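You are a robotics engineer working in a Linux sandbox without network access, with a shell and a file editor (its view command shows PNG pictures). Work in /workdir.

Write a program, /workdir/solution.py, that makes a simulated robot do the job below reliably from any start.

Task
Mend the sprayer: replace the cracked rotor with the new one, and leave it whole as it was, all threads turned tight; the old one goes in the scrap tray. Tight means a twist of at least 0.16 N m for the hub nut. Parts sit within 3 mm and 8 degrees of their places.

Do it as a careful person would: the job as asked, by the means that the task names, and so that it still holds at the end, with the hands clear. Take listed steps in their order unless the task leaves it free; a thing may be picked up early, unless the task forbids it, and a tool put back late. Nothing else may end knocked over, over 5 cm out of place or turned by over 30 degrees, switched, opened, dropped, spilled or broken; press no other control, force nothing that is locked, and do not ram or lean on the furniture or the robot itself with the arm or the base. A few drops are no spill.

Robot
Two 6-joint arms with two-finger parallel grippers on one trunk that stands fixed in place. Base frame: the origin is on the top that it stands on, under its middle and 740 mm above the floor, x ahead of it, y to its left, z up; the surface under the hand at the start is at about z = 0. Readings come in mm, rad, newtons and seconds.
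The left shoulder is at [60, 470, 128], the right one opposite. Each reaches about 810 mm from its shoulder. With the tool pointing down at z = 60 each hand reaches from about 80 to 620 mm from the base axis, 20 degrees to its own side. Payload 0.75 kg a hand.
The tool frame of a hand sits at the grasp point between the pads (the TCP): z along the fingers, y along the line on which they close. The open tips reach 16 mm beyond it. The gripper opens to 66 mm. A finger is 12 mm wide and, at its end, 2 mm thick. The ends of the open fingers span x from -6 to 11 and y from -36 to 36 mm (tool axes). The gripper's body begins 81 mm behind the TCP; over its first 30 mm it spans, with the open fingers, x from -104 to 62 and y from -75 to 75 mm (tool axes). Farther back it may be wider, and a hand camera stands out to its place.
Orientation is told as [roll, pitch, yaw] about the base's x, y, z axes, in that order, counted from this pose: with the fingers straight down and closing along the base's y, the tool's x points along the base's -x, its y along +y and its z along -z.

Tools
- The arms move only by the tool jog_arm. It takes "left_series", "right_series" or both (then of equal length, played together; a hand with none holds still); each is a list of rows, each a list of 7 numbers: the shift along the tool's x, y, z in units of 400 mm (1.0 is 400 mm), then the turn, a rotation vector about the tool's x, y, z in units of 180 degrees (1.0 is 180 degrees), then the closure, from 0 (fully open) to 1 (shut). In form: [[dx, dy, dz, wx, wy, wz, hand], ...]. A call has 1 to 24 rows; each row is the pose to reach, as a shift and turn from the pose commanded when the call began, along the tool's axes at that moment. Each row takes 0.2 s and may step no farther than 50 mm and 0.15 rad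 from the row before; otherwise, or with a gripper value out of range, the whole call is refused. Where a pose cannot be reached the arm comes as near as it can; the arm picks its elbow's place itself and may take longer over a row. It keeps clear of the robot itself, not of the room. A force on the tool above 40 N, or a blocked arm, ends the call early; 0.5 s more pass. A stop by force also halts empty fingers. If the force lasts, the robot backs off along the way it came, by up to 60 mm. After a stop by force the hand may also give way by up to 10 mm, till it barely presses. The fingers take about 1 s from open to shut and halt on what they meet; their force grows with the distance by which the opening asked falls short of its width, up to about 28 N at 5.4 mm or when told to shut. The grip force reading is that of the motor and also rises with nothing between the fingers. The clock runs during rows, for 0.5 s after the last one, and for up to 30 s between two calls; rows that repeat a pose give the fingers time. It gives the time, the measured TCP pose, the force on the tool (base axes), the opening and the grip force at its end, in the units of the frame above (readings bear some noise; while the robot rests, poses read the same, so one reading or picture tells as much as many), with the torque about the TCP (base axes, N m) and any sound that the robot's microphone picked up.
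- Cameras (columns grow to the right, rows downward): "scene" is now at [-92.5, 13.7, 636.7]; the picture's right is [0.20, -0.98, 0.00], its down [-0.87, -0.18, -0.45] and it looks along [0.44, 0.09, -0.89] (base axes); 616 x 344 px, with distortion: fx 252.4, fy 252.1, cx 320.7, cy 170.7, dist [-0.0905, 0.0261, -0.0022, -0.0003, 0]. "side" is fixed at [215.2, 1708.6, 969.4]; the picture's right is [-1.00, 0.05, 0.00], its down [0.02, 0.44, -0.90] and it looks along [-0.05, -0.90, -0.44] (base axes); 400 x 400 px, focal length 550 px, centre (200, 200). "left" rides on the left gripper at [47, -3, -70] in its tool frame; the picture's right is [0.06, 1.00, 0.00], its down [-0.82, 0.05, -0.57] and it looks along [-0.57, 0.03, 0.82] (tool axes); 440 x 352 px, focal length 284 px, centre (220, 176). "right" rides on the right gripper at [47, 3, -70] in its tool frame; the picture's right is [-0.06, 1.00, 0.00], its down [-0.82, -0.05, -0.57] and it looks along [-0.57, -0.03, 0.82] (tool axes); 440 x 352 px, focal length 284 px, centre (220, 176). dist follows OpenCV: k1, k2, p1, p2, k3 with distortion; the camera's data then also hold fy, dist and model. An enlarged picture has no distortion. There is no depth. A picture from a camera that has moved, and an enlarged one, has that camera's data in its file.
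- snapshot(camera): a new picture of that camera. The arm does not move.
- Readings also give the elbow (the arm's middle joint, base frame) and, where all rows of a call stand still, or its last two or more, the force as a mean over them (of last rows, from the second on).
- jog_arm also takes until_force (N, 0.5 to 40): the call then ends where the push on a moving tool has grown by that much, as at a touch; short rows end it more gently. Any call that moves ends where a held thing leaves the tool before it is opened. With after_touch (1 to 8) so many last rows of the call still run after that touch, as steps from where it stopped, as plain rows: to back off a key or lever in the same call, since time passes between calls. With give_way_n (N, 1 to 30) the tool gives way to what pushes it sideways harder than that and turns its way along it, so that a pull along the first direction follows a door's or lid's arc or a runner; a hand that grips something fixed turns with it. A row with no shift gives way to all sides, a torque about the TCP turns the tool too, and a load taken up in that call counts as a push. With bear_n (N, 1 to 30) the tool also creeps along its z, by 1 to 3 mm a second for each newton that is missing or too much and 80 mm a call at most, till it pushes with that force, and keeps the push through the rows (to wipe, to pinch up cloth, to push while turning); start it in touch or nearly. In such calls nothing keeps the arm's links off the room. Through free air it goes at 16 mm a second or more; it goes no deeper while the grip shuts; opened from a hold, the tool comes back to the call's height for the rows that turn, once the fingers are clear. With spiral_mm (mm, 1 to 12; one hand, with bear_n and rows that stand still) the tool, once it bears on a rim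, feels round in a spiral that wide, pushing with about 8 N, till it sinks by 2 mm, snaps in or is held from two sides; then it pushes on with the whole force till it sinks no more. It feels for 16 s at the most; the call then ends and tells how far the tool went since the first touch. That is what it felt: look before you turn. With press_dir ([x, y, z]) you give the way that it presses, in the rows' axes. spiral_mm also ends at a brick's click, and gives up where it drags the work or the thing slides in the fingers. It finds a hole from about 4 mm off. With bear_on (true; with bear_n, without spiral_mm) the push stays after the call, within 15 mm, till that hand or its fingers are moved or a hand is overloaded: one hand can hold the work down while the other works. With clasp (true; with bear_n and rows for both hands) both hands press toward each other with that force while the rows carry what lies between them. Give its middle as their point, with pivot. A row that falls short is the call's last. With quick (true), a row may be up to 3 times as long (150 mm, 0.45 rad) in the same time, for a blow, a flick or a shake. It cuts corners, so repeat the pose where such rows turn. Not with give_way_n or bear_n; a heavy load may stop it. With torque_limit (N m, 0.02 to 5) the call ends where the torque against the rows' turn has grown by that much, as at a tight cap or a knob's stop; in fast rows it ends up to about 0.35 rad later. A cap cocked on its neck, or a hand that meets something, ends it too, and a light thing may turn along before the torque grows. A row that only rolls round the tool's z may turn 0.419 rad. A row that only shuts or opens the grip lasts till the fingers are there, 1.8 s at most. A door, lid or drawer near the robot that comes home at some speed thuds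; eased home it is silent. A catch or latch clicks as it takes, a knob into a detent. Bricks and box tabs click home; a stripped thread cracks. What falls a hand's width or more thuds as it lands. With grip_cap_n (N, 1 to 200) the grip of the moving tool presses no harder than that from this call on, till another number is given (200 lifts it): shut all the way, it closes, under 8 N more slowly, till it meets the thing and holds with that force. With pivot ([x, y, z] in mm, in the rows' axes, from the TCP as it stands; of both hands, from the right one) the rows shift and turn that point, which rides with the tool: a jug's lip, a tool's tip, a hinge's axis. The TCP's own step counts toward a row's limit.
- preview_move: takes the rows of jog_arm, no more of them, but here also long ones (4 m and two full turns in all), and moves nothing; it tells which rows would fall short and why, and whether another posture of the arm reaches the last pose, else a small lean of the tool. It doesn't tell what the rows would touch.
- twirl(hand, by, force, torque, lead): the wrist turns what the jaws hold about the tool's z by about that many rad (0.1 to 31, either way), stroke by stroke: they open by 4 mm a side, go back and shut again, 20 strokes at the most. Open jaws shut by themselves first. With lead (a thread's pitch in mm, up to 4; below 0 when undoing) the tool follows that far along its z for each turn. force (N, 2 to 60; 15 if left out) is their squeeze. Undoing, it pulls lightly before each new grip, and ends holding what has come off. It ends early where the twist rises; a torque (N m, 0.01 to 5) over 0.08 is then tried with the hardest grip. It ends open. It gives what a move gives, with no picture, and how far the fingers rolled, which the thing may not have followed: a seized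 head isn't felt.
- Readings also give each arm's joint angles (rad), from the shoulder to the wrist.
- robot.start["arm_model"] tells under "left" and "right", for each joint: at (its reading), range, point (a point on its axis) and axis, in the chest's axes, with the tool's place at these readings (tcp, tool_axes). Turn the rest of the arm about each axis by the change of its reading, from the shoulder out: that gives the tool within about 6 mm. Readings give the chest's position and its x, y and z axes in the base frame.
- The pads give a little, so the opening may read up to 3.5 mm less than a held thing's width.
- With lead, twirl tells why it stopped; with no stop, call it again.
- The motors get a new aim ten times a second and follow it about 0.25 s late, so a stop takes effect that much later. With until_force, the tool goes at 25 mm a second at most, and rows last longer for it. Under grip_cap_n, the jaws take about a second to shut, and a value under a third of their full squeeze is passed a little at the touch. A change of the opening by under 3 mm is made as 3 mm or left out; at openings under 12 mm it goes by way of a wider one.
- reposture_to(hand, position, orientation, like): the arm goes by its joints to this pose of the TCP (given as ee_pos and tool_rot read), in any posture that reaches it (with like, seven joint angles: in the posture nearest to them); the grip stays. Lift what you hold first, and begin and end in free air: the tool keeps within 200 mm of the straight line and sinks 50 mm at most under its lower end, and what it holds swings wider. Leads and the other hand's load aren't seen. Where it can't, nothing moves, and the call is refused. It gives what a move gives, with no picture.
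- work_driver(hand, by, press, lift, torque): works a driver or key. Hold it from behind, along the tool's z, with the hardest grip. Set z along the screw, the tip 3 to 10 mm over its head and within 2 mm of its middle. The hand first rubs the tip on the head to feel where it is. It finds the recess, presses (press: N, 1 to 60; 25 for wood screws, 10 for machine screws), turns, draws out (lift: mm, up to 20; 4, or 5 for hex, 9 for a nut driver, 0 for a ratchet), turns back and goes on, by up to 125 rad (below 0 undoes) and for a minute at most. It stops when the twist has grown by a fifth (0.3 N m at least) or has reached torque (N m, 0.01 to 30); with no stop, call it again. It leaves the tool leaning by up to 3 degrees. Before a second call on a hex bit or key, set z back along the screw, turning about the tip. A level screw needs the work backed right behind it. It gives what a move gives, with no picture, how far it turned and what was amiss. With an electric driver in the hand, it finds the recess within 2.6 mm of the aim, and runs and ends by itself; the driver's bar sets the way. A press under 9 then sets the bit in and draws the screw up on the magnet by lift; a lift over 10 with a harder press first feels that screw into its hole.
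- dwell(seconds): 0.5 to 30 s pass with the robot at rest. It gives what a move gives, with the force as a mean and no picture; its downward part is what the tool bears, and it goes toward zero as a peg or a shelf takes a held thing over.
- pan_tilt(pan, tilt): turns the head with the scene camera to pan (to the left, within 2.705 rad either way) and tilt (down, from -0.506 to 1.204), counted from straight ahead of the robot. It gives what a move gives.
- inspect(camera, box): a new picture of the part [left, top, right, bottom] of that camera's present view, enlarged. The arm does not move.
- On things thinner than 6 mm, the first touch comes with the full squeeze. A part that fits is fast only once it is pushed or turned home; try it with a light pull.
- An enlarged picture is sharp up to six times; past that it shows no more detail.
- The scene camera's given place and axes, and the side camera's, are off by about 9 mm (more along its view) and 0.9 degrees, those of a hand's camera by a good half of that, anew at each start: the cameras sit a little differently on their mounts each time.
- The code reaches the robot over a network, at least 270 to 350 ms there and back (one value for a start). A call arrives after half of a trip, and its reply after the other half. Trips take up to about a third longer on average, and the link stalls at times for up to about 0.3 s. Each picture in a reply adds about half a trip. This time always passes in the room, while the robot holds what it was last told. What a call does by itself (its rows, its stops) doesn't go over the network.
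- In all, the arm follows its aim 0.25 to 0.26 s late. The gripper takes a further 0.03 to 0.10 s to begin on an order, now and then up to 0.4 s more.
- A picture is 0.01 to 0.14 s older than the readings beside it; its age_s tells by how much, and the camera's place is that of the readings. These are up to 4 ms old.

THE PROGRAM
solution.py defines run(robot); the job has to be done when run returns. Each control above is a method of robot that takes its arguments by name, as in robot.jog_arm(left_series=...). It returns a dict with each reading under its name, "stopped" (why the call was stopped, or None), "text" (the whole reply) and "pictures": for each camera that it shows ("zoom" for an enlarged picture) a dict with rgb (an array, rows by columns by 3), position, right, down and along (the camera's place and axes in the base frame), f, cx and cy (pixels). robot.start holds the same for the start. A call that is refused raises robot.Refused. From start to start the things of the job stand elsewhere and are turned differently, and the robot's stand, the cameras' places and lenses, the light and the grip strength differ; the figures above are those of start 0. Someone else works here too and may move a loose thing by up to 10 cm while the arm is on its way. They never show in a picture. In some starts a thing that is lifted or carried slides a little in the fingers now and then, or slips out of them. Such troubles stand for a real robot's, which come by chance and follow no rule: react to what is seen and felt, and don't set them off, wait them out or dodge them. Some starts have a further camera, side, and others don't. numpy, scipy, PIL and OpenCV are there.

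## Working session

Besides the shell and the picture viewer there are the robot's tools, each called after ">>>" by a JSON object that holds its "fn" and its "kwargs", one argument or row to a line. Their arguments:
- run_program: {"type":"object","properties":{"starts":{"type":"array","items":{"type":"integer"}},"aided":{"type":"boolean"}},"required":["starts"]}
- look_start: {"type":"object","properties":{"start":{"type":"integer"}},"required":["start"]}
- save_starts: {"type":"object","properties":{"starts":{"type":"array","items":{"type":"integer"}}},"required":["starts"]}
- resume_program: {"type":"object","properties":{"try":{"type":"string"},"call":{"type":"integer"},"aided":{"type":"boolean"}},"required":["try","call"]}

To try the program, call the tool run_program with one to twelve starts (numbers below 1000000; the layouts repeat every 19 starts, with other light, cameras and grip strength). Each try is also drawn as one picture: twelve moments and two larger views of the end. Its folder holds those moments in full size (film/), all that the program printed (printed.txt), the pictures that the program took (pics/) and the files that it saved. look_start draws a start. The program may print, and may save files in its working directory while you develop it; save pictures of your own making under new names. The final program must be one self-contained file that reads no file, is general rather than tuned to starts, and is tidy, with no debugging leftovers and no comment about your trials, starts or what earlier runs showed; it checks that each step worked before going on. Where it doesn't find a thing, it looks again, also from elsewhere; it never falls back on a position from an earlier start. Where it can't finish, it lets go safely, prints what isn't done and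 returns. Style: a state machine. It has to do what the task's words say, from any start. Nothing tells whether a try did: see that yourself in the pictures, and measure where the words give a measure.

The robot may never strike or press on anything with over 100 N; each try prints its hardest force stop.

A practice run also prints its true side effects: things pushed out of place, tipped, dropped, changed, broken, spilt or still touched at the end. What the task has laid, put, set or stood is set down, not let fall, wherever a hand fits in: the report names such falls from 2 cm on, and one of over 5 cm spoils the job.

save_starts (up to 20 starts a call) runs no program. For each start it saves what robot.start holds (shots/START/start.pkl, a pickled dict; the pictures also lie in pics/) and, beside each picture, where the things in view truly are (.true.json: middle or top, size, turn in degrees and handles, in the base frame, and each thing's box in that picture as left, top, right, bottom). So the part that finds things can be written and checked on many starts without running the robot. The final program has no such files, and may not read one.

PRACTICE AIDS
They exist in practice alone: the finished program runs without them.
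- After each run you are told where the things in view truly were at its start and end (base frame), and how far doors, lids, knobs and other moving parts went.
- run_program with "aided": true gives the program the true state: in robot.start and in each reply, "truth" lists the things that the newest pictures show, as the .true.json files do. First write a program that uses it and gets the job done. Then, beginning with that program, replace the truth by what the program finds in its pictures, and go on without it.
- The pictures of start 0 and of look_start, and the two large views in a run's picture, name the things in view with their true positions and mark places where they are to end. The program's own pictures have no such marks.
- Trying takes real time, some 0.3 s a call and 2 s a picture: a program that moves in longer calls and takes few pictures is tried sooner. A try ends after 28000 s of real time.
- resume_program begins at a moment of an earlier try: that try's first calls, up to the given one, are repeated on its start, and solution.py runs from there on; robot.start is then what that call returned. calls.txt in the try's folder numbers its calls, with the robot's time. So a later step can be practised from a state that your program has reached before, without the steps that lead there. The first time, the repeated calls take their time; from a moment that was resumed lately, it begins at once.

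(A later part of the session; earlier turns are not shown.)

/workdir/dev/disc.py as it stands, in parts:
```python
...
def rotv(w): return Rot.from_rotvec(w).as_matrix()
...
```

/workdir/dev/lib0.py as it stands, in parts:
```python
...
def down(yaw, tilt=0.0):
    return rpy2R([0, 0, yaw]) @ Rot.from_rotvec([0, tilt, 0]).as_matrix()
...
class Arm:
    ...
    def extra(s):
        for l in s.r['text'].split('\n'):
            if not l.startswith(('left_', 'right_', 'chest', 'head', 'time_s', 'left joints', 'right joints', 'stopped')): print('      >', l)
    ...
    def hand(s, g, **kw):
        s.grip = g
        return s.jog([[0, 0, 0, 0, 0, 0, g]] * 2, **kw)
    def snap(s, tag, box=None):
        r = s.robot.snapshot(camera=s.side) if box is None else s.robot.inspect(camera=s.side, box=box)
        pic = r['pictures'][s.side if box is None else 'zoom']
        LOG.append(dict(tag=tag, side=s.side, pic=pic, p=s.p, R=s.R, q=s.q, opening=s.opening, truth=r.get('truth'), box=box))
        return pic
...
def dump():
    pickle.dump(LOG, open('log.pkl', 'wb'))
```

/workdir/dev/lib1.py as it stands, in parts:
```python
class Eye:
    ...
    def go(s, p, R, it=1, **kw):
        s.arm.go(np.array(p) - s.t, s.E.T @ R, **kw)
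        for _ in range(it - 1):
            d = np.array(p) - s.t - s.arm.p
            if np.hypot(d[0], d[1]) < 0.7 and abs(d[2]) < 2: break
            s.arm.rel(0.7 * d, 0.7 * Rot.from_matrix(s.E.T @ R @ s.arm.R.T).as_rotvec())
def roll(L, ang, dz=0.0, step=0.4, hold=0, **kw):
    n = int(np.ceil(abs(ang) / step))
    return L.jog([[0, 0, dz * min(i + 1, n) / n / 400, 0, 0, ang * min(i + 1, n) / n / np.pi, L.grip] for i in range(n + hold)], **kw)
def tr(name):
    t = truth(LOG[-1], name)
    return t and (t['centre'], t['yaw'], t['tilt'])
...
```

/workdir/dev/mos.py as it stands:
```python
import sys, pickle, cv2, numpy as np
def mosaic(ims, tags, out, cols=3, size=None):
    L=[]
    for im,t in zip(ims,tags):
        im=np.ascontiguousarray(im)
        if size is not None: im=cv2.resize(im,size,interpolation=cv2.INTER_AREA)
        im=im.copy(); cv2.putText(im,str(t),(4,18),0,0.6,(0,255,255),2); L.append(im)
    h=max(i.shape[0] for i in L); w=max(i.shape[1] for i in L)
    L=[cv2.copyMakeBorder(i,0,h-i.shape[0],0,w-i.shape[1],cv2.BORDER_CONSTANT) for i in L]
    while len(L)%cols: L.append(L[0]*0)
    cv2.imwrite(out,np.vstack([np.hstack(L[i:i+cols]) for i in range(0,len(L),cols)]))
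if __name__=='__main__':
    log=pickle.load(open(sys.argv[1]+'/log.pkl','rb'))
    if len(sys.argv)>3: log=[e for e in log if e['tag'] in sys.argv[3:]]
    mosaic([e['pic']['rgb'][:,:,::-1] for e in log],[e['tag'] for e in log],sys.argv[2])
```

View /workdir/start0/pics/000_scene.png

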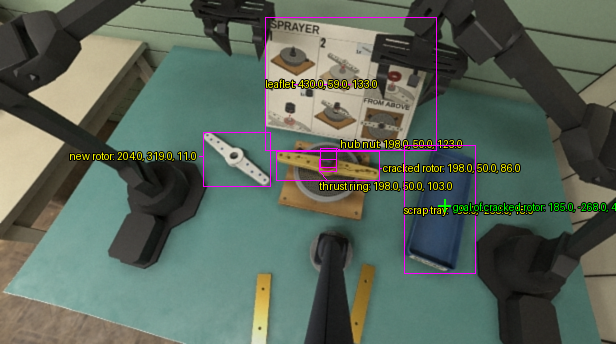

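```bash
cd /workdir; python3 dev/mos.py runs/010_start2 v/a.png; python3 dev/mos.py runs/009_start0 v/b.png; cat dev/e8.py; cat dev/e7.py; cat runs/010_start2/printed.txt | head -60
```

```text
def zoom_on(A, tag, X, half):
    pic = A.snap(tag)
    v = View(pic); u = v.project(np.array(X, float))[0]; d = np.linalg.norm(np.array(X) - v.p)
    h = min(176, half / d * 284); w = h * 1.25
    u = np.clip(u, [w, h], [440 - w, 352 - h])
    A.snap(tag + 'z', [int(u[0] - w), int(u[1] - h), int(u[0] + w), int(u[1] + h)])
def run(robot):
    L, Rr = Arm(robot, 'left'), Arm(robot, 'right')
    c = np.array(truth(robot.start, 'hub nut')['centre']); D = down(-np.pi / 2)
    X = [c[0], c[1], 60]
    at = lambda z, dy=0, dx=0: np.array([c[0] + dx, c[1] + dy, z])
    Rr.go([230, -380, 320], down(np.pi / 2))
    L.go([260, 180, 330], D); zoom_on(L, 's', X, 100)
    L.go([250, 330, 280], down(-np.pi / 2, 0.45)); L.snap('map')
    L.go(at(210, 60), D); L.snap('a')
    L.go(at(170), D); L.snap('b')
    L.go(at(170), down(0)); L.snap('c')
    L.go(at(170), down(np.pi / 2)); L.snap('d')
    L.go(at(170), D); L.go(at(190, 100), down(-np.pi / 2, -0.3)); L.snap('e')
    for tag, p in (('f', [70, 250, 160]), ('g', [330, 340, 160]), ('h', [230, 320, 130])):
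        L.go([p[0], p[1], 190], down(np.arctan2(c[1] - p[1], c[0] - p[0])))
        L.go(p); zoom_on(L, tag, X, 100)
    L.go([250, 350, 300], D)
    Rr.go([260, -260, 300], down(np.pi / 2, 0.3)); Rr.snap('rmap')
    Rr.go([c[0] - 30, -130, 220], down(np.pi / 2, -0.2)); zoom_on(Rr, 'ra', X, 100)
    Rr.go(at(175, -25), down(np.pi / 2, -0.5)); Rr.snap('rb'); Rr.show()
    dump(); pickle.dump({k: v for k, v in robot.start.items() if k != 'pictures'}, open('start.pkl', 'wb'))
def run(robot):
    L, Rr = Arm(robot, 'left'), Arm(robot, 'right')
    c = np.array([198, 50, 0]); e = Eye(L, c); D = down(-np.pi / 2)
    at = lambda z, dy=0, dx=0: np.array([c[0] + dx, c[1] + dy, z])
    e.E = rotv(np.radians([-1.0, -0.5, -2.6])); e.t = np.array([-1.3, -4.7, -5.0])
    L.grip = 1.0
    roll(L, np.pi); e.look('nut_held')
    e.go([70, 200, 180], D); e.go([70, 200, 40], D, 2); L.show('low'); L.snap('nut_low'); print(tr('hub nut'))
    bear(L); L.show('down'); L.extra(); L.hand(0.0); L.show('open'); L.extra(); L.snap('nut_down'); print(tr('hub nut'))
    L.rel((0, 0, 40)); L.snap('nut_t1'); L.rel((0, 30, 80)); L.snap('nut_t2')
    e.go([70, 200, 180], D); e.go(at(160, 40), D); e.look('ring1'); L.snap('ring1z', [160, 80, 280, 200])
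    e.go(at(140), D); e.look('ring2'); e.go(at(116), D, 4); e.look('ring3'); L.show('pre')
    L.hand(1.0); L.show('grip'); L.rel((0, 0, 45), step=10); L.show('up'); e.look('ring_held'); print(tr('thrust ring'))
    e.go([70, 270, 170], D); e.go([70, 270, 32], D, 2); L.show('low'); L.snap('ring_low'); print(tr('thrust ring'))
    bear(L); L.show('down'); L.extra(); L.hand(0.0); L.show('open'); L.extra(); L.snap('ring_down'); print(tr('thrust ring'))
    L.rel((0, 0, 40)); L.snap('ring_t1'); L.rel((0, 30, 80)); L.snap('ring_t2')
    e.go([70, 270, 170], D); e.go(at(150, 40), D); e.look('rot1'); L.snap('rot1z', [160, 80, 280, 200])
    e.go(at(130), D); e.look('rot2'); e.go(at(94), D, 4); e.look('rot3'); L.show('pre')
    L.hand(1.0); L.show('grip'); L.rel((0, 0, 70), step=10); L.show('up'); e.look('rot_held'); print(tr('cracked rotor'))
    dump()
 t=50.8 p=[198.2  21.  176.7] rpy=[  0.  -28.5  89.7] f=[-1.7 -4.5 -0.3] m=[-0.14 -0.02  0.01] open=66.1 gf=0.1 stopped=None
```

View /workdir/v/a.png

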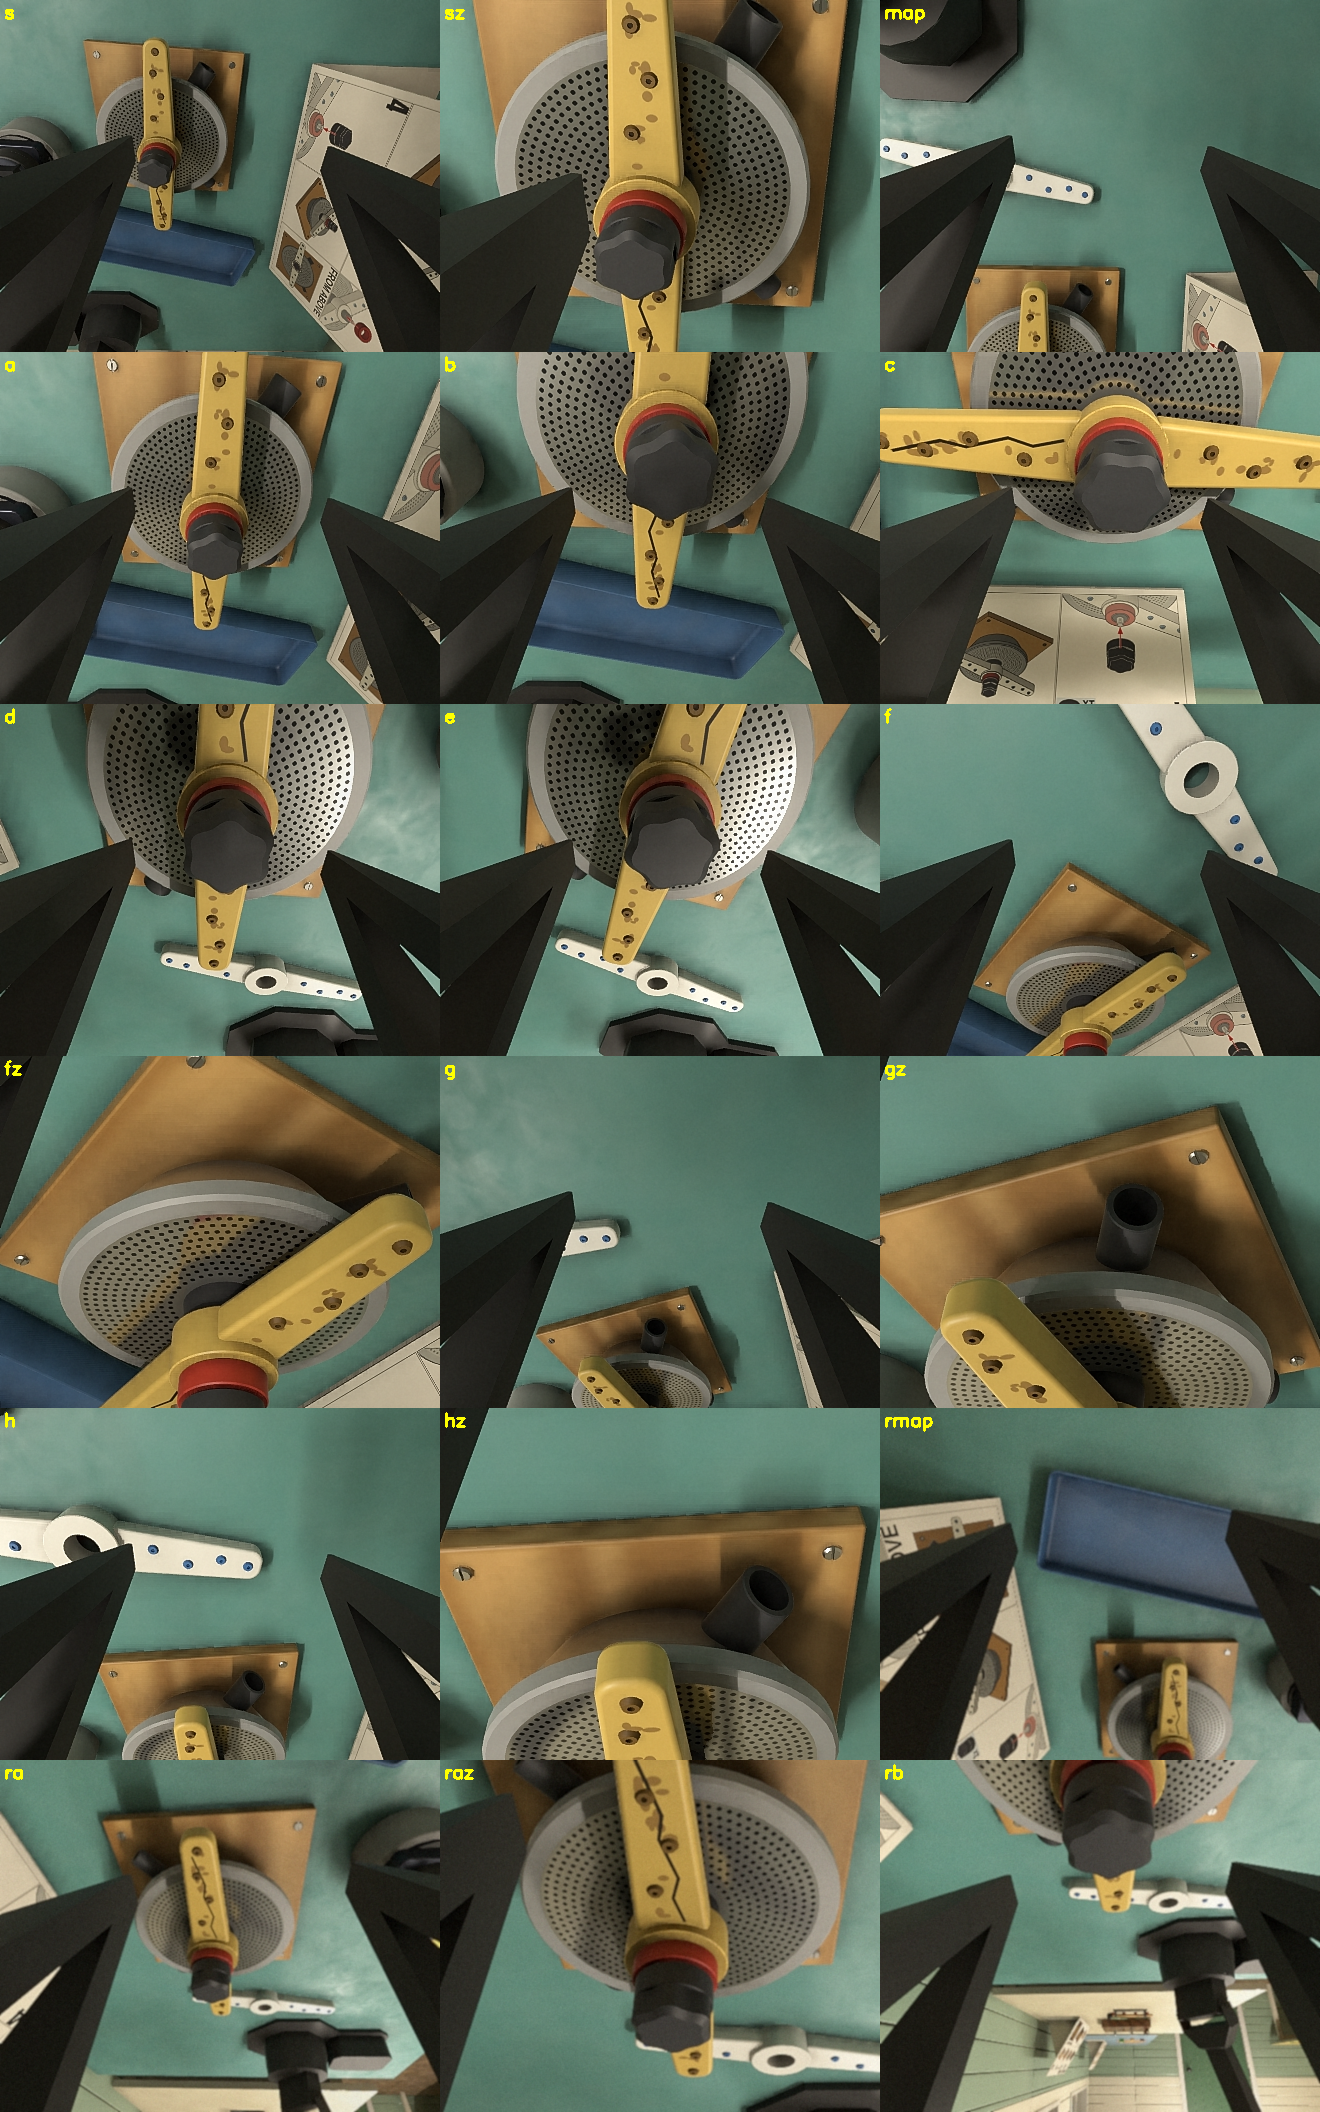

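View /workdir/v/b.png

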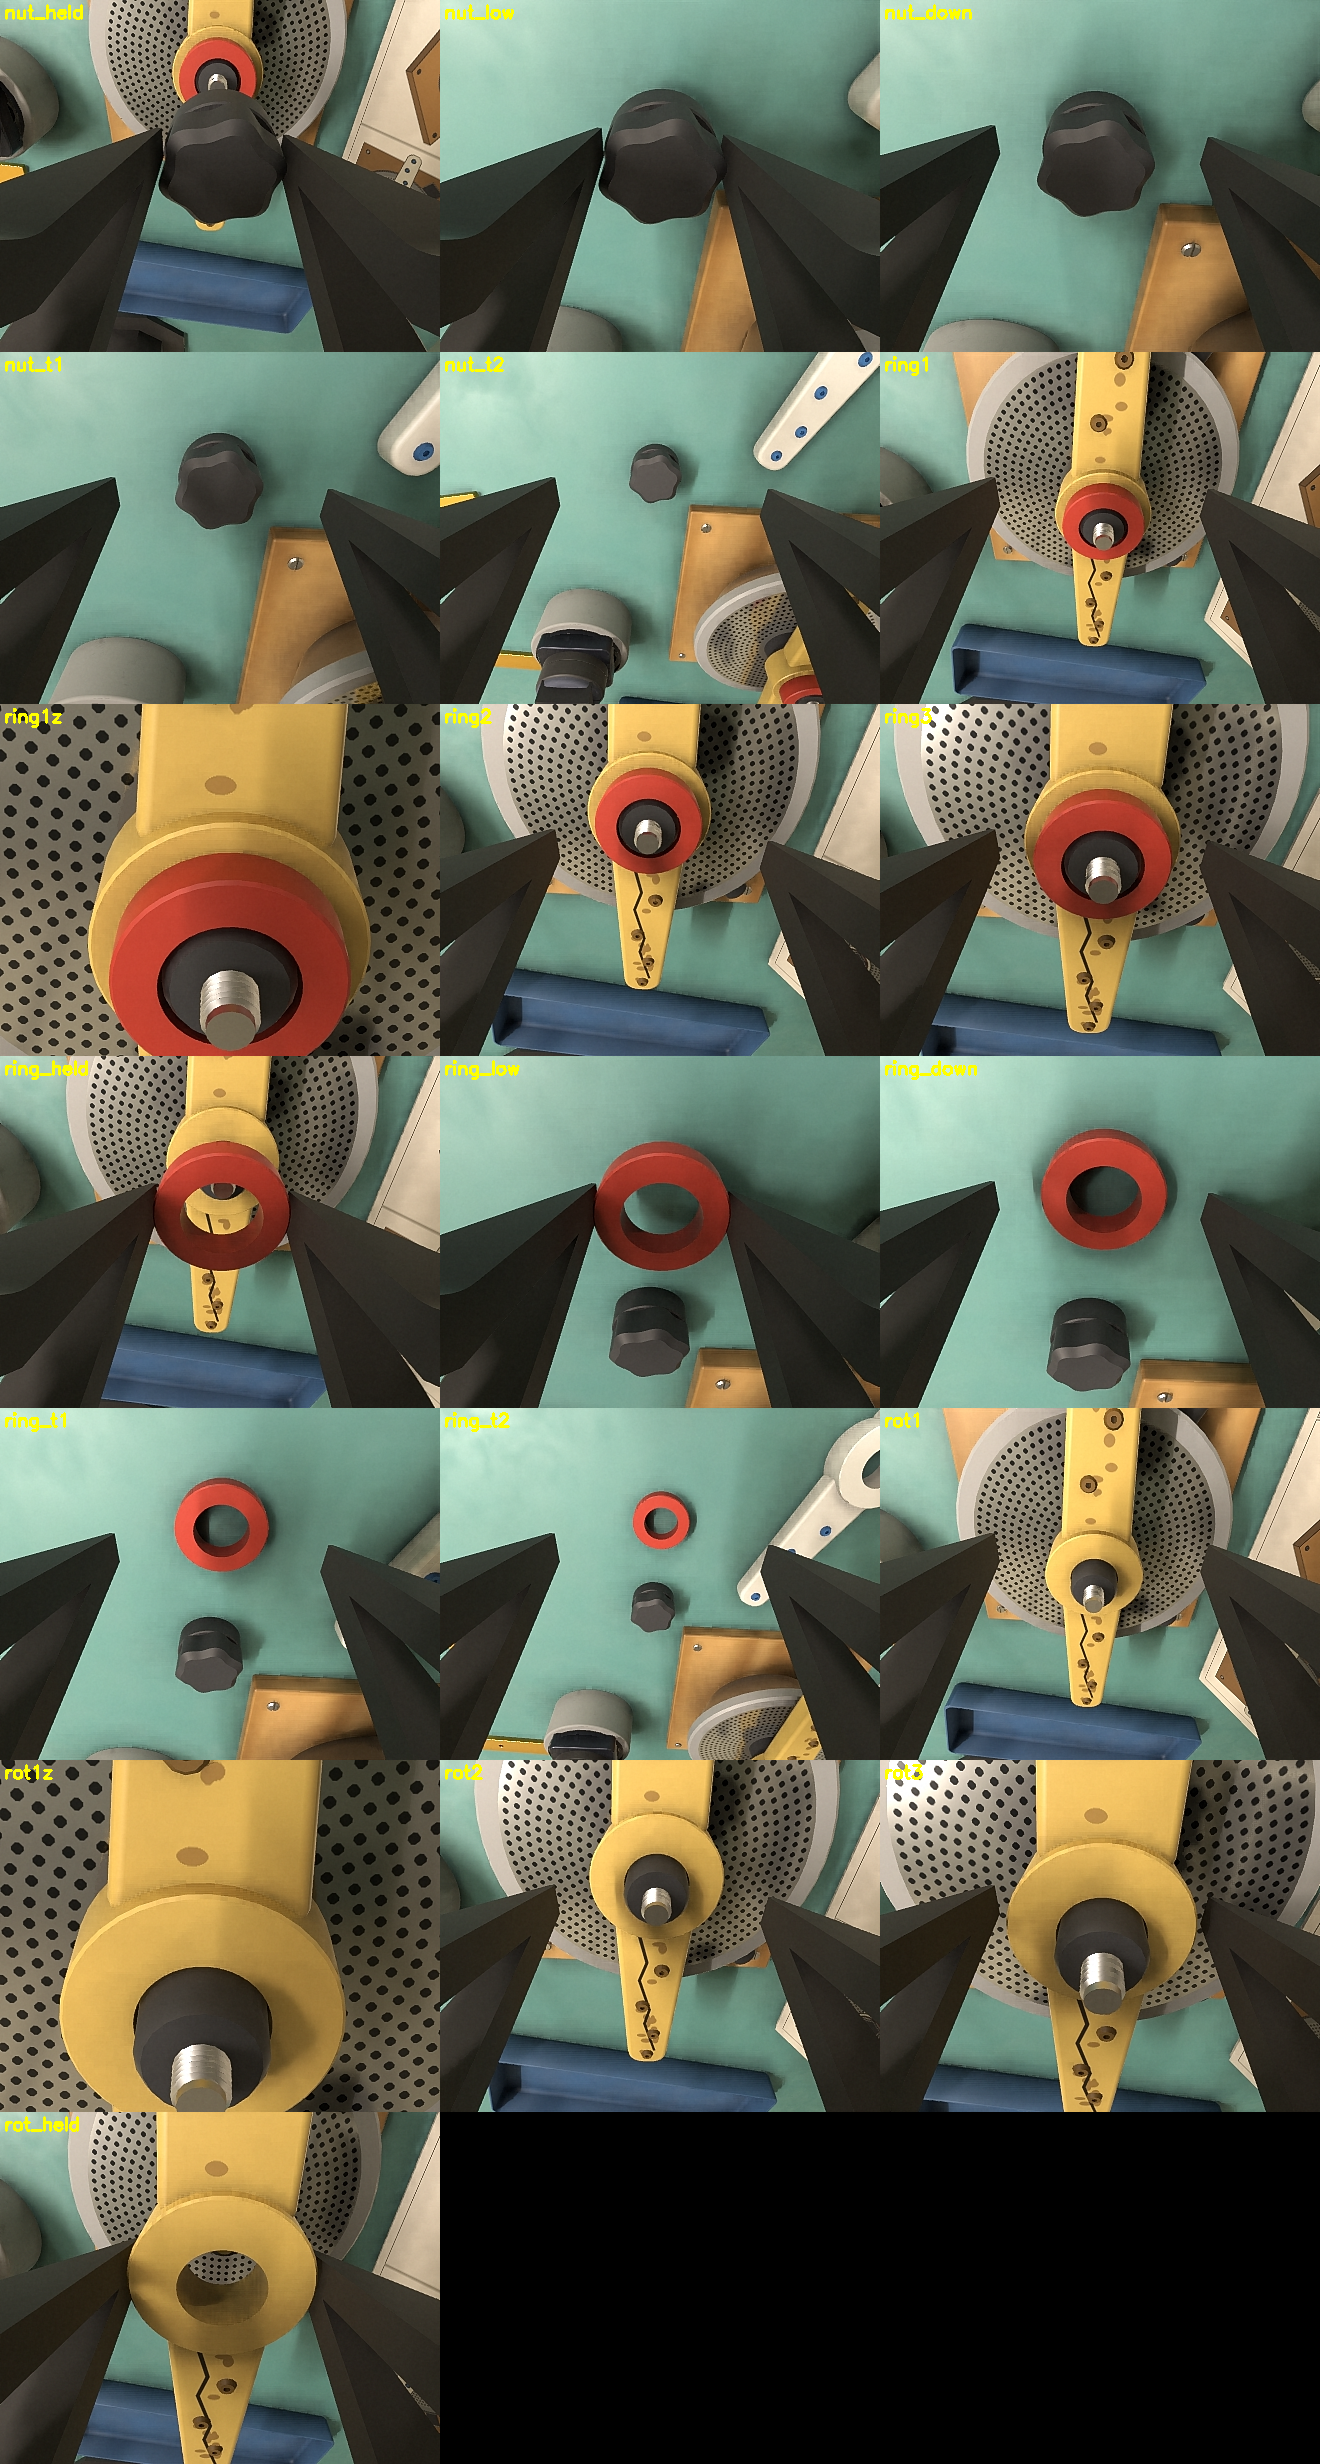

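```bash
cd /workdir; cat dev/e6.py; echo ------; cat runs/008_start0/printed.txt | cut -c1-260 | head -70; echo; head -20 runs/005_start0/calls.txt | cut -c1-200; cat start0/pics/000_left.json; ls runs/008_start0
```

```text
def run(robot):
    L, Rr = Arm(robot, 'left'), Arm(robot, 'right')
    c = np.array([198, 50, 0]); e = Eye(L, c); D = down(-np.pi / 2)
    at = lambda z, dy=0, dx=0: np.array([c[0] + dx, c[1] + dy, z])
    e.E = rotv(np.radians([-1.0, -0.5, -2.6])); e.t = np.array([-1.3, -4.7, -5.0])
    e.go(at(134), D, 3)
    roll(L, np.radians(120))
    for i in range(11):
        e.go(at(132 + 1.25 * i), down(np.radians(150)), 2)
        L.hand(1.0); L.show('grip'); z = L.p[2]
        roll(L, -np.radians(300), hold=4, bear_n=3, press_dir=[0, 0, -1]); L.show('turn'); L.extra()
        e.look('p%d' % i); print(tr('hub nut'))
        if L.p[2] - z > 6: break
        L.hand(0.2); L.show('open')
        roll(L, np.radians(300))
    L.rel((0, 0, 25)); e.look('up'); print(tr('hub nut'))
    L.snap('upz', [140, 60, 300, 220])
    dump()
------
grip t=23.0 p=[198.9  55.5 136.7] rpy=[ -0.8  -1.1 152.4] f=[-0.3  2.   0.2] m=[ 0.05 -0.1   0.01] open=37.4 gf=27.7 stopped=None
turn t=27.4 p=[199.8  56.1 138.5] rpy=[ 0.7 -1.6 91.7] f=[ 0.7 -0.5 -6.8] m=[-0.1   0.13 -0.06] open=37.4 gf=27.9 stopped=None
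p0 fit 223 227 rot [-1.1 -0.5 -2.6] t [-1.3 -5.1 -5.2] true [  0.5   1.  133.3] [ 0.2 -0.5 89.1]
([198.0, 50.0, 124.0], -150.0, 0)
open t=29.5 p=[199.1  55.6 139.4] rpy=[ 0.6 -1.6 92.1] f=[ 0.1 -0.7 -2.1] m=[-0.13 -0.01 -0.02] open=52.5 gf=0.1 stopped=None
grip t=36.7 p=[200.7  54.8 138.4] rpy=[ -0.4  -0.6 152.6] f=[ 2.1 -5.6  1.4] m=[0.18 0.19 0.03] open=37.4 gf=27.9 stopped=None
turn t=41.1 p=[199.9  54.4 139.5] rpy=[ 0.4 -0.6 91.9] f=[ 1.2 -3.3 -0.2] m=[-0.03  0.02 -0.09] open=37.4 gf=27.6 stopped=None
p1 fit 229 232 rot [-1.  -0.5 -2.6] t [-1.3 -5.3 -5.3] true [  0.6  -0.9 134.2] [-0.1  0.5 89.3]
([198.0, 50.0, 125.0], 148.0, 0)
open t=43.1 p=[200.3  54.9 139.7] rpy=[ 0.3 -0.7 92.3] f=[ 1.2 -1.1 -0.9] m=[-0.13  0.01 -0.02] open=52.2 gf=0.0 stopped=None
grip t=50.2 p=[198.6  56.  140.6] rpy=[ -0.6  -0.9 152.4] f=[ 0.9 -2.6  0.4] m=[-0.01 -0.05 -0.02] open=37.1 gf=28.1 stopped=None
turn t=54.6 p=[199.9  56.8 142.1] rpy=[ 0.7 -1.4 92.1] f=[  0.6  -1.6 -12.2] m=[-0.17 -0.13 -0.04] open=37.1 gf=28.6 stopped=None
p2 fit 231 235 rot [-1.1 -0.5 -2.6] t [-1.1 -5.  -5.3] true [  0.8   1.8 136.8] [ 0.2 -0.3 89.5]
([198.0, 50.0, 127.0], 85.0, 0)
open t=56.6 p=[199.6  56.9 143.3] rpy=[ 0.8 -1.5 92.5] f=[ 0.1 -0.2 -1.5] m=[-0.05 -0.05 -0.03] open=53.1 gf=0.1 stopped=None
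grip t=63.9 p=[200.2  55.1 142.5] rpy=[ -0.6  -0.6 152.6] f=[ 1.1 -3.2  4.1] m=[ 0.15 -0.01  0.02] open=37.7 gf=28.1 stopped=None
turn t=68.3 p=[199.9  54.9 143.9] rpy=[ 0.3 -0.9 91.9] f=[ 1.3 -4.  -7. ] m=[-0.1   0.01 -0.07] open=37.7 gf=28.1 stopped=None
p3 fit 232 236 rot [-1.  -0.5 -2.6] t [-1.2 -5.2 -5.2] true [  0.7  -0.3 138.7] [-0.1  0.1 89.3]
([198.0, 50.0, 128.0], 23.0, 0)
open t=70.2 p=[199.3  55.9 144.3] rpy=[ 0.5 -1.2 92.2] f=[ 0.2 -0.3 -1.6] m=[-0.07 -0.07 -0.01] open=52.5 gf=0.1 stopped=None
grip t=77.6 p=[200.6  55.1 144.2] rpy=[ -0.3  -0.5 152.7] f=[ 2.  -3.9  5.7] m=[0.32 0.01 0.  ] open=37.4 gf=27.3 stopped=None
turn t=82.0 p=[199.8  54.3 145.5] rpy=[ 0.5 -0.7 91.9] f=[ 0.7 -2.3 -0.8] m=[ 0.07 -0.03 -0.04] open=37.4 gf=28.2 stopped=None
p4 fit 238 241 rot [-1.  -0.5 -2.6] t [-1.5 -5.3 -5. ] true [  0.3  -1.  140.5] [ 0.1  0.4 89.3]
([198.0, 50.0, 129.0], -39.0, 0)
open t=84.0 p=[199.8  54.1 145.2] rpy=[ 0.4 -0.6 92.2] f=[ 1.5 -4.   1.9] m=[ 0.11  0.01 -0.06] open=52.2 gf=0.1 stopped=None
grip t=90.2 p=[199.9  55.4 145.2] rpy=[ -0.5  -0.8 152.1] f=[ 1.7 -3.  -0.3] m=[-0.03 -0.01 -0.04] open=37.4 gf=27.5 stopped=None
turn t=94.6 p=[199.8  55.3 146.4] rpy=[ 0.5 -0.9 91.6] f=[  2.2  -4.5 -11.7] m=[-0.12  0.02 -0.07] open=37.1 gf=27.9 stopped=None
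p5 fit 239 242 rot [-1.1 -0.5 -2.6] t [-1.2 -5.1 -5.2] true [  0.6   0.2 141.2] [ 0.1  0.2 89. ]
([198.0, 50.0, 130.0], -100.0, 0)
open t=96.6 p=[199.1  56.8 147.5] rpy=[ 0.7 -1.4 92. ] f=[-0.2  1.1 -2.5] m=[-0.12 -0.09  0.  ] open=53.1 gf=0.1 stopped=None
grip t=104.0 p=[200.   55.3 146.2] rpy=[ -0.6  -0.6 152.6] f=[ 1.5 -1.   2.1] m=[ 0.06 -0.05  0.02] open=37.4 gf=28.1 stopped=None
turn t=108.4 p=[199.8  55.2 147.6] rpy=[ 0.5 -1.  91.7] f=[ 1.3 -2.3 -8.7] m=[-0.15 -0.09 -0.09] open=37.4 gf=27.3 stopped=None
p6 fit 239 243 rot [-1.1 -0.5 -2.6] t [-1.3 -5.2 -5. ] true [  0.5   0.  142.6] [ 0.1  0.  89.1]
([198.0, 50.0, 132.0], -162.0, 0)
open t=110.4 p=[199.6  55.7 147.7] rpy=[ 0.6 -1.2 92.1] f=[ 0.3 -1.2 -0.7] m=[ 0.01 -0.03 -0.02] open=52.5 gf=0.0 stopped=None
grip t=117.7 p=[201.4  54.5 147.8] rpy=[ -0.4  -0.6 152.5] f=[-1.3  2.1  0.2] m=[-0.15 -0.09  0.02] open=37.7 gf=27.9 stopped=None
turn t=122.1 p=[200.9  54.9 171.8] rpy=[ 0.6 -1.6 91.9] f=[-0.1  0.5 -2.6] m=[-0.15 -0.02  0.05] open=37.7 gf=28.0 stopped=None
p7 fit 263 267 rot [-1.1 -0.5 -2.6] t [-1.2 -4.9 -4.9] true [  1.7   0.  166.9] [ 0.2 -0.5 89.4]
([199.0, 52.0, 156.0], 136.0, 1)
up fit 281 284 rot [-1.2 -0.5 -2.5] t [-1.1 -4.6 -4.5] true [  1.9  -0.4 192.8] [ 0.2 -0.6 89.5]
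([199.0, 52.0, 182.0], 136.0, 1)

1 2.5 s jog_arm
2 5.7 s jog_arm
3 6.0 s snapshot
4 7.2 s inspect
5 7.6 s inspect
6 9.4 s jog_arm
7 9.7 s snapshot
8 11.2 s jog_arm
9 12.2 s jog_arm
10 13.3 s jog_arm
11 14.3 s jog_arm
12 14.7 s snapshot
13 15.2 s inspect
14 94.5 s twirl
15 94.8 s snapshot
16 95.4 s inspect
{"position": [277.7, 260.2, 357.1], "right": [-0.0584, 0.9982, 0.0109], "down": [0.8217, 0.0418, 0.5684], "along": [0.567, 0.0421, -0.8227], "f": 283.5, "cx": 220.0, "cy": 176.0, "age_s": 0.024}calls.txt
film
film.png
log.pkl
pics
printed.txt
solution.py
```

```bash
cd /workdir; cat > dev/e9.py <<'EOF'
def run(robot):
    L, Rr = Arm(robot, 'left'), Arm(robot, 'right')
    c = np.array([198, 50, 0]); e = Eye(L, c); D = down(-np.pi / 2)
    at = lambda z, dy=0, dx=0: np.array([c[0] + dx, c[1] + dy, z])
    e.E = rotv(np.radians([-1.0, -0.5, -2.6])); e.t = np.array([-1.3, -4.7, -5.0])
    e.go(at(134), D, 3)
    def st(tag):
        L.snap(tag); print(tag, 'q7 %.1f' % np.degrees(L.q[6]), 'm', L.m, 'f', L.f, 'o', L.opening, L.r['stopped'], tr('hub nut')); L.extra()
    L.hand(1.0); st('grip')
    for i in range(6):
        roll(L, -0.04, hold=3); st('undo%d' % i)
    roll(L, -1.0, hold=3); st('undo')
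    roll(L, 0.5, hold=3); st('back')
    roll(L, 1.4, step=0.06, hold=3, torque_limit=0.2); st('lim.2')
    for i in range(14):
        roll(L, 0.05, hold=3); st('do%d' % i)
    L.hand(0.2); st('open')
    dump()
EOF
cat dev/lib0.py dev/disc.py dev/lib1.py dev/e9.py > solution.py
```

```text
(no output)
```

>>> {"fn": "resume_program", "kwargs": {
  "try": "005_start0",
  "call": 11,
  "aided": true
}}

```text
start 0: the program crashed; ended at 37 s after 22 calls; force stops 0; side effects: wash nut is still touched; picture: runs/011_start0/film.png
truly, at the start (base frame, mm): new rotor middle [204.0, 319.0, 11.0], turned 64.0 degrees; thrust ring middle [198.0, 50.0, 103.0], turned -90.0 degrees; hub nut middle [198.0, 50.0, 123.0], turned -90.0 degrees; cracked rotor middle [198.0, 50.0, 86.0], turned -90.0 degrees; wash scrap tray top [185.0, -268.0, 4.0], turned -11.0 degrees; leaflet middle [430.0, 59.0, 133.0], turned -90.0 degrees; scrap tray middle [185.0, -268.0, 18.0], turned -11.0 degrees
truly, at the end (base frame, mm): new rotor middle [204.0, 319.0, 11.0], turned 64.0 degrees; thrust ring middle [198.0, 50.0, 103.0], turned -90.0 degrees; hub nut middle [198.0, 50.0, 123.0], turned -48.0 degrees; cracked rotor middle [198.0, 50.0, 86.0], turned -90.0 degrees; wash scrap tray top [185.0, -268.0, 4.0], turned -11.0 degrees; leaflet middle [430.0, 59.0, 133.0], turned -90.0 degrees; scrap tray middle [185.0, -268.0, 18.0], turned -11.0 degrees; long chime bar middle [-92.0, -90.0, 3.0], turned -95.0 degrees; short chime bar middle [-152.0, 130.0, 3.0], turned -79.0 degrees
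grip q7 -16.3 m [ 0.03 -0.07 -0.04] f [ 1.  -0.9  0.4] o 37.7 None ([198.0, 50.0, 123.0], -90.0, 0)
undo0 q7 -16.2 m [-0.01 -0.03 -0.29] f [ 1.1 -1.7 -0.6] o 37.7 None ([198.0, 50.0, 123.0], -90.0, 0)
undo1 q7 -13.7 m [ 0.01  0.02 -0.33] f [ 1.7 -1.6  0.3] o 37.7 None ([198.0, 50.0, 123.0], -87.0, 0)
undo2 q7 -11.8 m [ 0.15  0.12 -0.33] f [ 2.3 -5.3  0. ] o 37.7 None ([198.0, 50.0, 123.0], -86.0, 0)
undo3 q7 -9.4 m [-0.01  0.08 -0.32] f [ 1.4 -1.9 -0.2] o 37.7 None ([198.0, 50.0, 123.0], -83.0, 0)
undo4 q7 -6.7 m [-0.01  0.1  -0.28] f [ 1.  -1.4  0.9] o 37.7 None ([198.0, 50.0, 123.0], -81.0, 0)
undo5 q7 -4.3 m [ 0.1   0.11 -0.23] f [ 2.5 -3.7 -0.1] o 37.7 None ([198.0, 50.0, 123.0], -79.0, 0)
undo q7 54.3 m [ 0.1   0.2  -0.03] f [ 2.2 -6.1  1.6] o 37.7 None ([198.0, 50.0, 123.0], -20.0, 0)
back q7 26.2 m [ 0.19 -0.18  0.01] f [ 0.7 -4.  -0.3] o 37.7 None ([198.0, 50.0, 123.0], -48.0, 0)
Traceback (most recent call last):
  File "solution.py", line 193, in run
    roll(L, 1.4, step=0.06, hold=3, torque_limit=0.2); st('lim.2')
    ~~~~^^^^^^^^^^^^^^^^^^^^^^^^^^^^^^^^^^^^^^^^^^^^^
  File "solution.py", line 174, in roll
    return L.jog([[0, 0, dz * min(i + 1, n) / n / 400, 0, 0, ang * min(i + 1, n) / n / np.pi, L.grip] for i in range(n + hold)], **kw)
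           ~~~~~^^^^^^^^^^^^^^^^^^^^^^^^^^^^^^^^^^^^^^^^^^^^^^^^^^^^^^^^^^^^^^^^^^^^^^^^^^^^^^^^^^^^^^^^^^^^^^^^^^^^^^^^^^^^^^^^^^^^^^
  File "solution.py", line 25, in jog
    return s.take(s.robot.jog_arm(**{s.side + '_series': [[float(x) for x in r] for r in rows]}, **kw))
                  ~~~~~~~~~~~~~~~^^^^^^^^^^^^^^^^^^^^^^^^^^^^^^^^^^^^^^^^^^^^^^^^^^^^^^^^^^^^^^^^^^^^^
Refused: the rows must be a list of 1 to 24 entries
```

```bash
cd /workdir; sed -i 's/roll(L, 1.4, step=0.06, hold=3, torque_limit=0.2)/roll(L, 1.2, step=0.06, hold=3, torque_limit=0.2)/; s/range(14)/range(22)/' dev/e9.py; cat dev/lib0.py dev/disc.py dev/lib1.py dev/e9.py > solution.py
```

```text
(no output)
```

>>> {"fn": "resume_program", "kwargs": {
  "try": "005_start0",
  "call": 11,
  "aided": true
}}

```text
start 0: the program ran to its end; ended at 89 s after 69 calls; force stops 0; side effects: none; picture: runs/012_start0/film.png
truly, at the start (base frame, mm): new rotor middle [204.0, 319.0, 11.0], turned 64.0 degrees; thrust ring middle [198.0, 50.0, 103.0], turned -90.0 degrees; hub nut middle [198.0, 50.0, 123.0], turned -90.0 degrees; cracked rotor middle [198.0, 50.0, 86.0], turned -90.0 degrees; wash scrap tray top [185.0, -268.0, 4.0], turned -11.0 degrees; leaflet middle [430.0, 59.0, 133.0], turned -90.0 degrees; scrap tray middle [185.0, -268.0, 18.0], turned -11.0 degrees
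truly, at the end (base frame, mm): new rotor middle [204.0, 319.0, 11.0], turned 64.0 degrees; thrust ring middle [198.0, 50.0, 103.0], turned -90.0 degrees; hub nut middle [198.0, 50.0, 123.0], turned -90.0 degrees; cracked rotor middle [198.0, 50.0, 86.0], turned -90.0 degrees; wash scrap tray top [185.0, -268.0, 4.0], turned -11.0 degrees; leaflet middle [430.0, 59.0, 133.0], turned -90.0 degrees; scrap tray middle [185.0, -268.0, 18.0], turned -11.0 degrees; long chime bar middle [-92.0, -90.0, 3.0], turned -95.0 degrees; short chime bar middle [-152.0, 130.0, 3.0], turned -79.0 degrees
, -48.0, 0)
lim.2 q7 -6.6 m [-0.05 -0.25 -0.1 ] f [-0.3  1.   0.4] o 37.7 stopped in row 11 (left hand): the torque grew by the amount asked; the commanded pose is now the measured one ([198.0, 50.0, 123.0], -81.0, 0)
do0 q7 -6.8 m [ 0.03 -0.31  0.23] f [ 0.1 -2.2  1.2] o 37.7 None ([198.0, 50.0, 123.0], -81.0, 0)
do1 q7 -9.4 m [ 0.03 -0.33  0.28] f [-0.9 -1.7  0.2] o 37.7 None ([198.0, 50.0, 123.0], -83.0, 0)
do2 q7 -12.0 m [ 0.04 -0.3   0.31] f [-0.2 -1.3 -1. ] o 37.7 None ([198.0, 50.0, 123.0], -86.0, 0)
do3 q7 -15.0 m [-0.07 -0.29  0.3 ] f [ 0.1  1.3 -0.2] o 37.7 None ([198.0, 50.0, 123.0], -89.0, 0)
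do4 q7 -16.8 m [-0.02 -0.26  0.51] f [-0.1  0.2 -0.2] o 37.7 None ([198.0, 50.0, 123.0], -90.0, 0)
do5 q7 -20.5 m [ 0.14 -0.07  0.38] f [-0.1 -3.3  2.8] o 37.4 None ([198.0, 50.0, 123.0], -90.0, 0)
do6 q7 -22.4 m [ 0.07 -0.22  0.52] f [-0.8 -1.5 -0.2] o 37.1 None ([198.0, 50.0, 123.0], -90.0, 0)
do7 q7 -25.7 m [ 0.   -0.11  0.43] f [ 0.  -0.9  0.2] o 37.1 None ([198.0, 50.0, 123.0], -90.0, 0)
do8 q7 -28.0 m [-0.01 -0.16  0.55] f [-0.6 -0.4  0.8] o 37.1 None ([198.0, 50.0, 123.0], -90.0, 0)
do9 q7 -29.6 m [-0.05 -0.02  0.68] f [-2.  -0.8  0.6] o 37.1 None ([198.0, 50.0, 123.0], -90.0, 0)
do10 q7 -32.1 m [-0.07 -0.25  0.75] f [-2.2 -1.  -0.6] o 37.4 None ([198.0, 50.0, 123.0], -90.0, 0)
do11 q7 -35.3 m [-0.07  0.15  0.72] f [ 0.4 -1.3  0.5] o 37.4 None ([198.0, 50.0, 123.0], -90.0, 0)
do12 q7 -38.7 m [-0.07 -0.18  0.61] f [-1.7  1.1  0.2] o 37.7 None ([198.0, 50.0, 123.0], -90.0, 0)
do13 q7 -41.8 m [0.11 0.13 0.59] f [-0.2 -0.4 -0.1] o 37.7 None ([198.0, 50.0, 123.0], -90.0, 0)
do14 q7 -45.9 m [-0.08 -0.16  0.42] f [-2.2  2.2  0. ] o 37.4 None ([198.0, 50.0, 123.0], -90.0, 0)
do15 q7 -48.2 m [-0.07  0.06  0.5 ] f [-0.6 -0.1  0.2] o 37.1 None ([198.0, 50.0, 123.0], -90.0, 0)
do16 q7 -50.5 m [-0.08 -0.11  0.58] f [-1.1 -0.9 -0.1] o 37.1 None ([198.0, 50.0, 123.0], -90.0, 0)
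do17 q7 -52.8 m [-0.11 -0.01  0.7 ] f [-0.9 -1.6  0.4] o 37.1 None ([198.0, 50.0, 123.0], -90.0, 0)
do18 q7 -55.0 m [-0.07 -0.01  0.73] f [-1.2 -1.2  0.5] o 37.4 None ([198.0, 50.0, 123.0], -90.0, 0)
do19 q7 -57.9 m [ 0.13 -0.16  0.81] f [-1.3 -2.8  3.9] o 37.4 None ([198.0, 50.0, 123.0], -90.0, 0)
do20 q7 -61.6 m [-0.07  0.01  0.61] f [ 1.2 -0.8 -0.3] o 37.7 None ([198.0, 50.0, 123.0], -90.0, 0)
do21 q7 -65.3 m [0.1  0.01 0.5 ] f [ 1.1 -0.4  3.4] o 37.1 None ([198.0, 50.0, 123.0], -90.0, 0)
open q7 -68.6 m [-0.11 -0.04  0.  ] f [-0.5  1.3 -0.7] o 53.1 None ([198.0, 50.0, 123.0], -90.0, 0)
```

```bash
cd /workdir; cat > dev/layouts.py <<'EOF'
import json,glob,pickle,numpy as np
def layout(s):
    T={}
    for f in glob.glob(f'shots/{s}/pics/*.true.json'):
        d=json.load(open(f))
        for t in (d if isinstance(d,list) else d.get('things',d)):
            T[t['name']]=t
    return T
if __name__=='__main__':
    for s in range(19):
        T=layout(s); st=pickle.load(open(f'shots/{s}/start.pkl','rb'))
        g=lambda n:(T[n]['centre'][:2],T[n]['yaw']) if n in T else None
        print(s,g('hub nut'),g('new rotor'),g('scrap tray'),g('leaflet'),np.round(st['left_ee_pos']),np.round(st['right_ee_pos']),np.round(st['chest position']))
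EOF
python3 dev/layouts.py | sed 's/\.0//g'; python3 - <<'EOF'
import pickle
st=pickle.load(open('/workdir/shots/0/start.pkl','rb'))
print(st['arm_model']['left'])
EOF
```

```text
0 ([198, 50], -90) ([204, 319], 64) ([185, -268], -11) ([430, 59], -90) [324. 264. 287.] [278. -80. 286.] [ -0.   0. 128.]
1 ([398, 50], -90) ([378, 343], 57) ([330, -260], 22) ([675, 41], -78) [305. 179. 312.] [284. -54. 285.] [ -0.  -0. 128.]
2 ([198, 50], -90) ([131, 286], -11) ([189, -195], -15) ([495, -53], -88) [352. 315. 287.] [ 301. -470.  325.] [ -0.  -0. 128.]
3 ([298, 50], -90) ([271, 228], 3) ([289, -256], 15) ([563, 152], -95) [317. 157. 287.] [278. -78. 286.] [ -0.   0. 128.]
4 ([198, 50], -90) ([68, 253], 53) ([119, -221], 1) ([509, 124], -94) [300. 188. 308.] [282. -60. 285.] [  0.  -0. 128.]
5 ([298, 50], -90) ([225, 367], 66) ([318, -241], 14) ([599, 161], -94) [290. 202. 316.] [285. -46. 285.] [  0.  -0. 128.]
6 ([298, 50], -90) ([264, 307], -119) ([329, -302], 8) ([520, 156], -81) [309. 172. 287.] [ 270. -101.  286.] [ -0.   0. 128.]
7 ([248, 50], -90) ([180, 338], -174) ([187, -236], -5) ([563, 66], -88) [288. 206. 286.] [286. -40. 287.] [ -0.  -0. 128.]
8 ([398, 50], -90) ([253, 338], -107) ([511, -235], 1) ([658, 121], -88) [289. 203. 287.] [273. -93. 286.] [  0.  -0. 128.]
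9 ([398, 50], -90) ([389, 226], 169) ([469, -293], 5) None [272.  97. 286.] [ 270. -101.  286.] [  0.  -0. 128.]
10 ([198, 0], -90) ([46, 274], -136) ([186, -228], 6) ([458, 115], -101) [301. 185. 286.] [ 269. -105.  286.] [ -0.  -0. 128.]
11 ([198, 50], -90) ([203, 313], 20) ([59, -233], -7) ([508, 56], -92) [290. 202. 287.] [282. -57. 285.] [  0.  -0. 128.]
12 ([148, 50], -90) ([237, 333], -157) ([126, -237], 10) ([436, -37], -88) [390. 381. 287.] [286. -39. 285.] [ -0.   0. 128.]
13 ([298, 50], -90) ([241, 342], -156) ([199, -280], -9) ([566, 73], -102) [309. 171. 286.] [275. -88. 286.] [ -0.   0. 128.]
14 ([298, 50], -90) ([249, 336], 103) ([313, -238], -6) ([622, 38], -89) [286. 208. 314.] [283. -59. 285.] [ -0.   0. 128.]
15 ([298, 50], -90) ([294, 335], 102) ([219, -228], 14) ([557, 55], -103) [299. 190. 312.] [284. -51. 285.] [ -0.  -0. 128.]
16 ([198, 50], -90) ([88, 242], 25) ([83, -260], -20) ([481, 93], -92) [290. 203. 287.] [ 271. -100.  286.] [  0.   0. 128.]
17 ([398, 50], -90) ([403, 285], 160) ([360, -307], 10) None [267. 110. 286.] [271. -99. 286.] [ -0.   0. 128.]
18 ([198, 50], -90) ([35, 282], -16) ([179, -273], 0) ([455, 46], -74) [287. 207. 287.] [282. -64. 285.] [ -0.  -0. 128.]
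{'at': [0.66253, -0.05393, 0.0, 1.43867, -0.00087, 1.77186, 0.65973], 'range': [[-3.05433, 3.05433], [-1.81514, 1.22173], [0.0, 0.0], [0.03491, 3.10669], [-3.05433, 3.05433], [-1.8326, 2.19911], [-3.05433, 3.05433]], 'point': [[60.0, 470.0, -48.0], [60.0, 470.0, 0.0], [60.0, 470.0, 0.0], [94.1, 443.4, 302.8], [249.1, 322.5, 339.8], [326.6, 262.0, 358.3], [325.4, 263.1, 253.6]], 'axis': [[0.0, 0.0, -1.0], [0.6152, 0.7884, 0.0], [0.0, 0.0, 0.0], [0.6152, 0.7884, 0.0], [-0.7748, 0.6045, -0.185], [0.615, 0.7885, 0.0009], [0.0113, -0.01, 0.9999]], 'slides': [False, False, False, False, False, False, False], 'tcp': [324.4, 264.0, 158.6], 'tool_axes': [[-0.9999, 0.0018, 0.0105], [0.0019, 0.9999, 0.0099], [-0.0105, 0.01, -0.9999]]}
```

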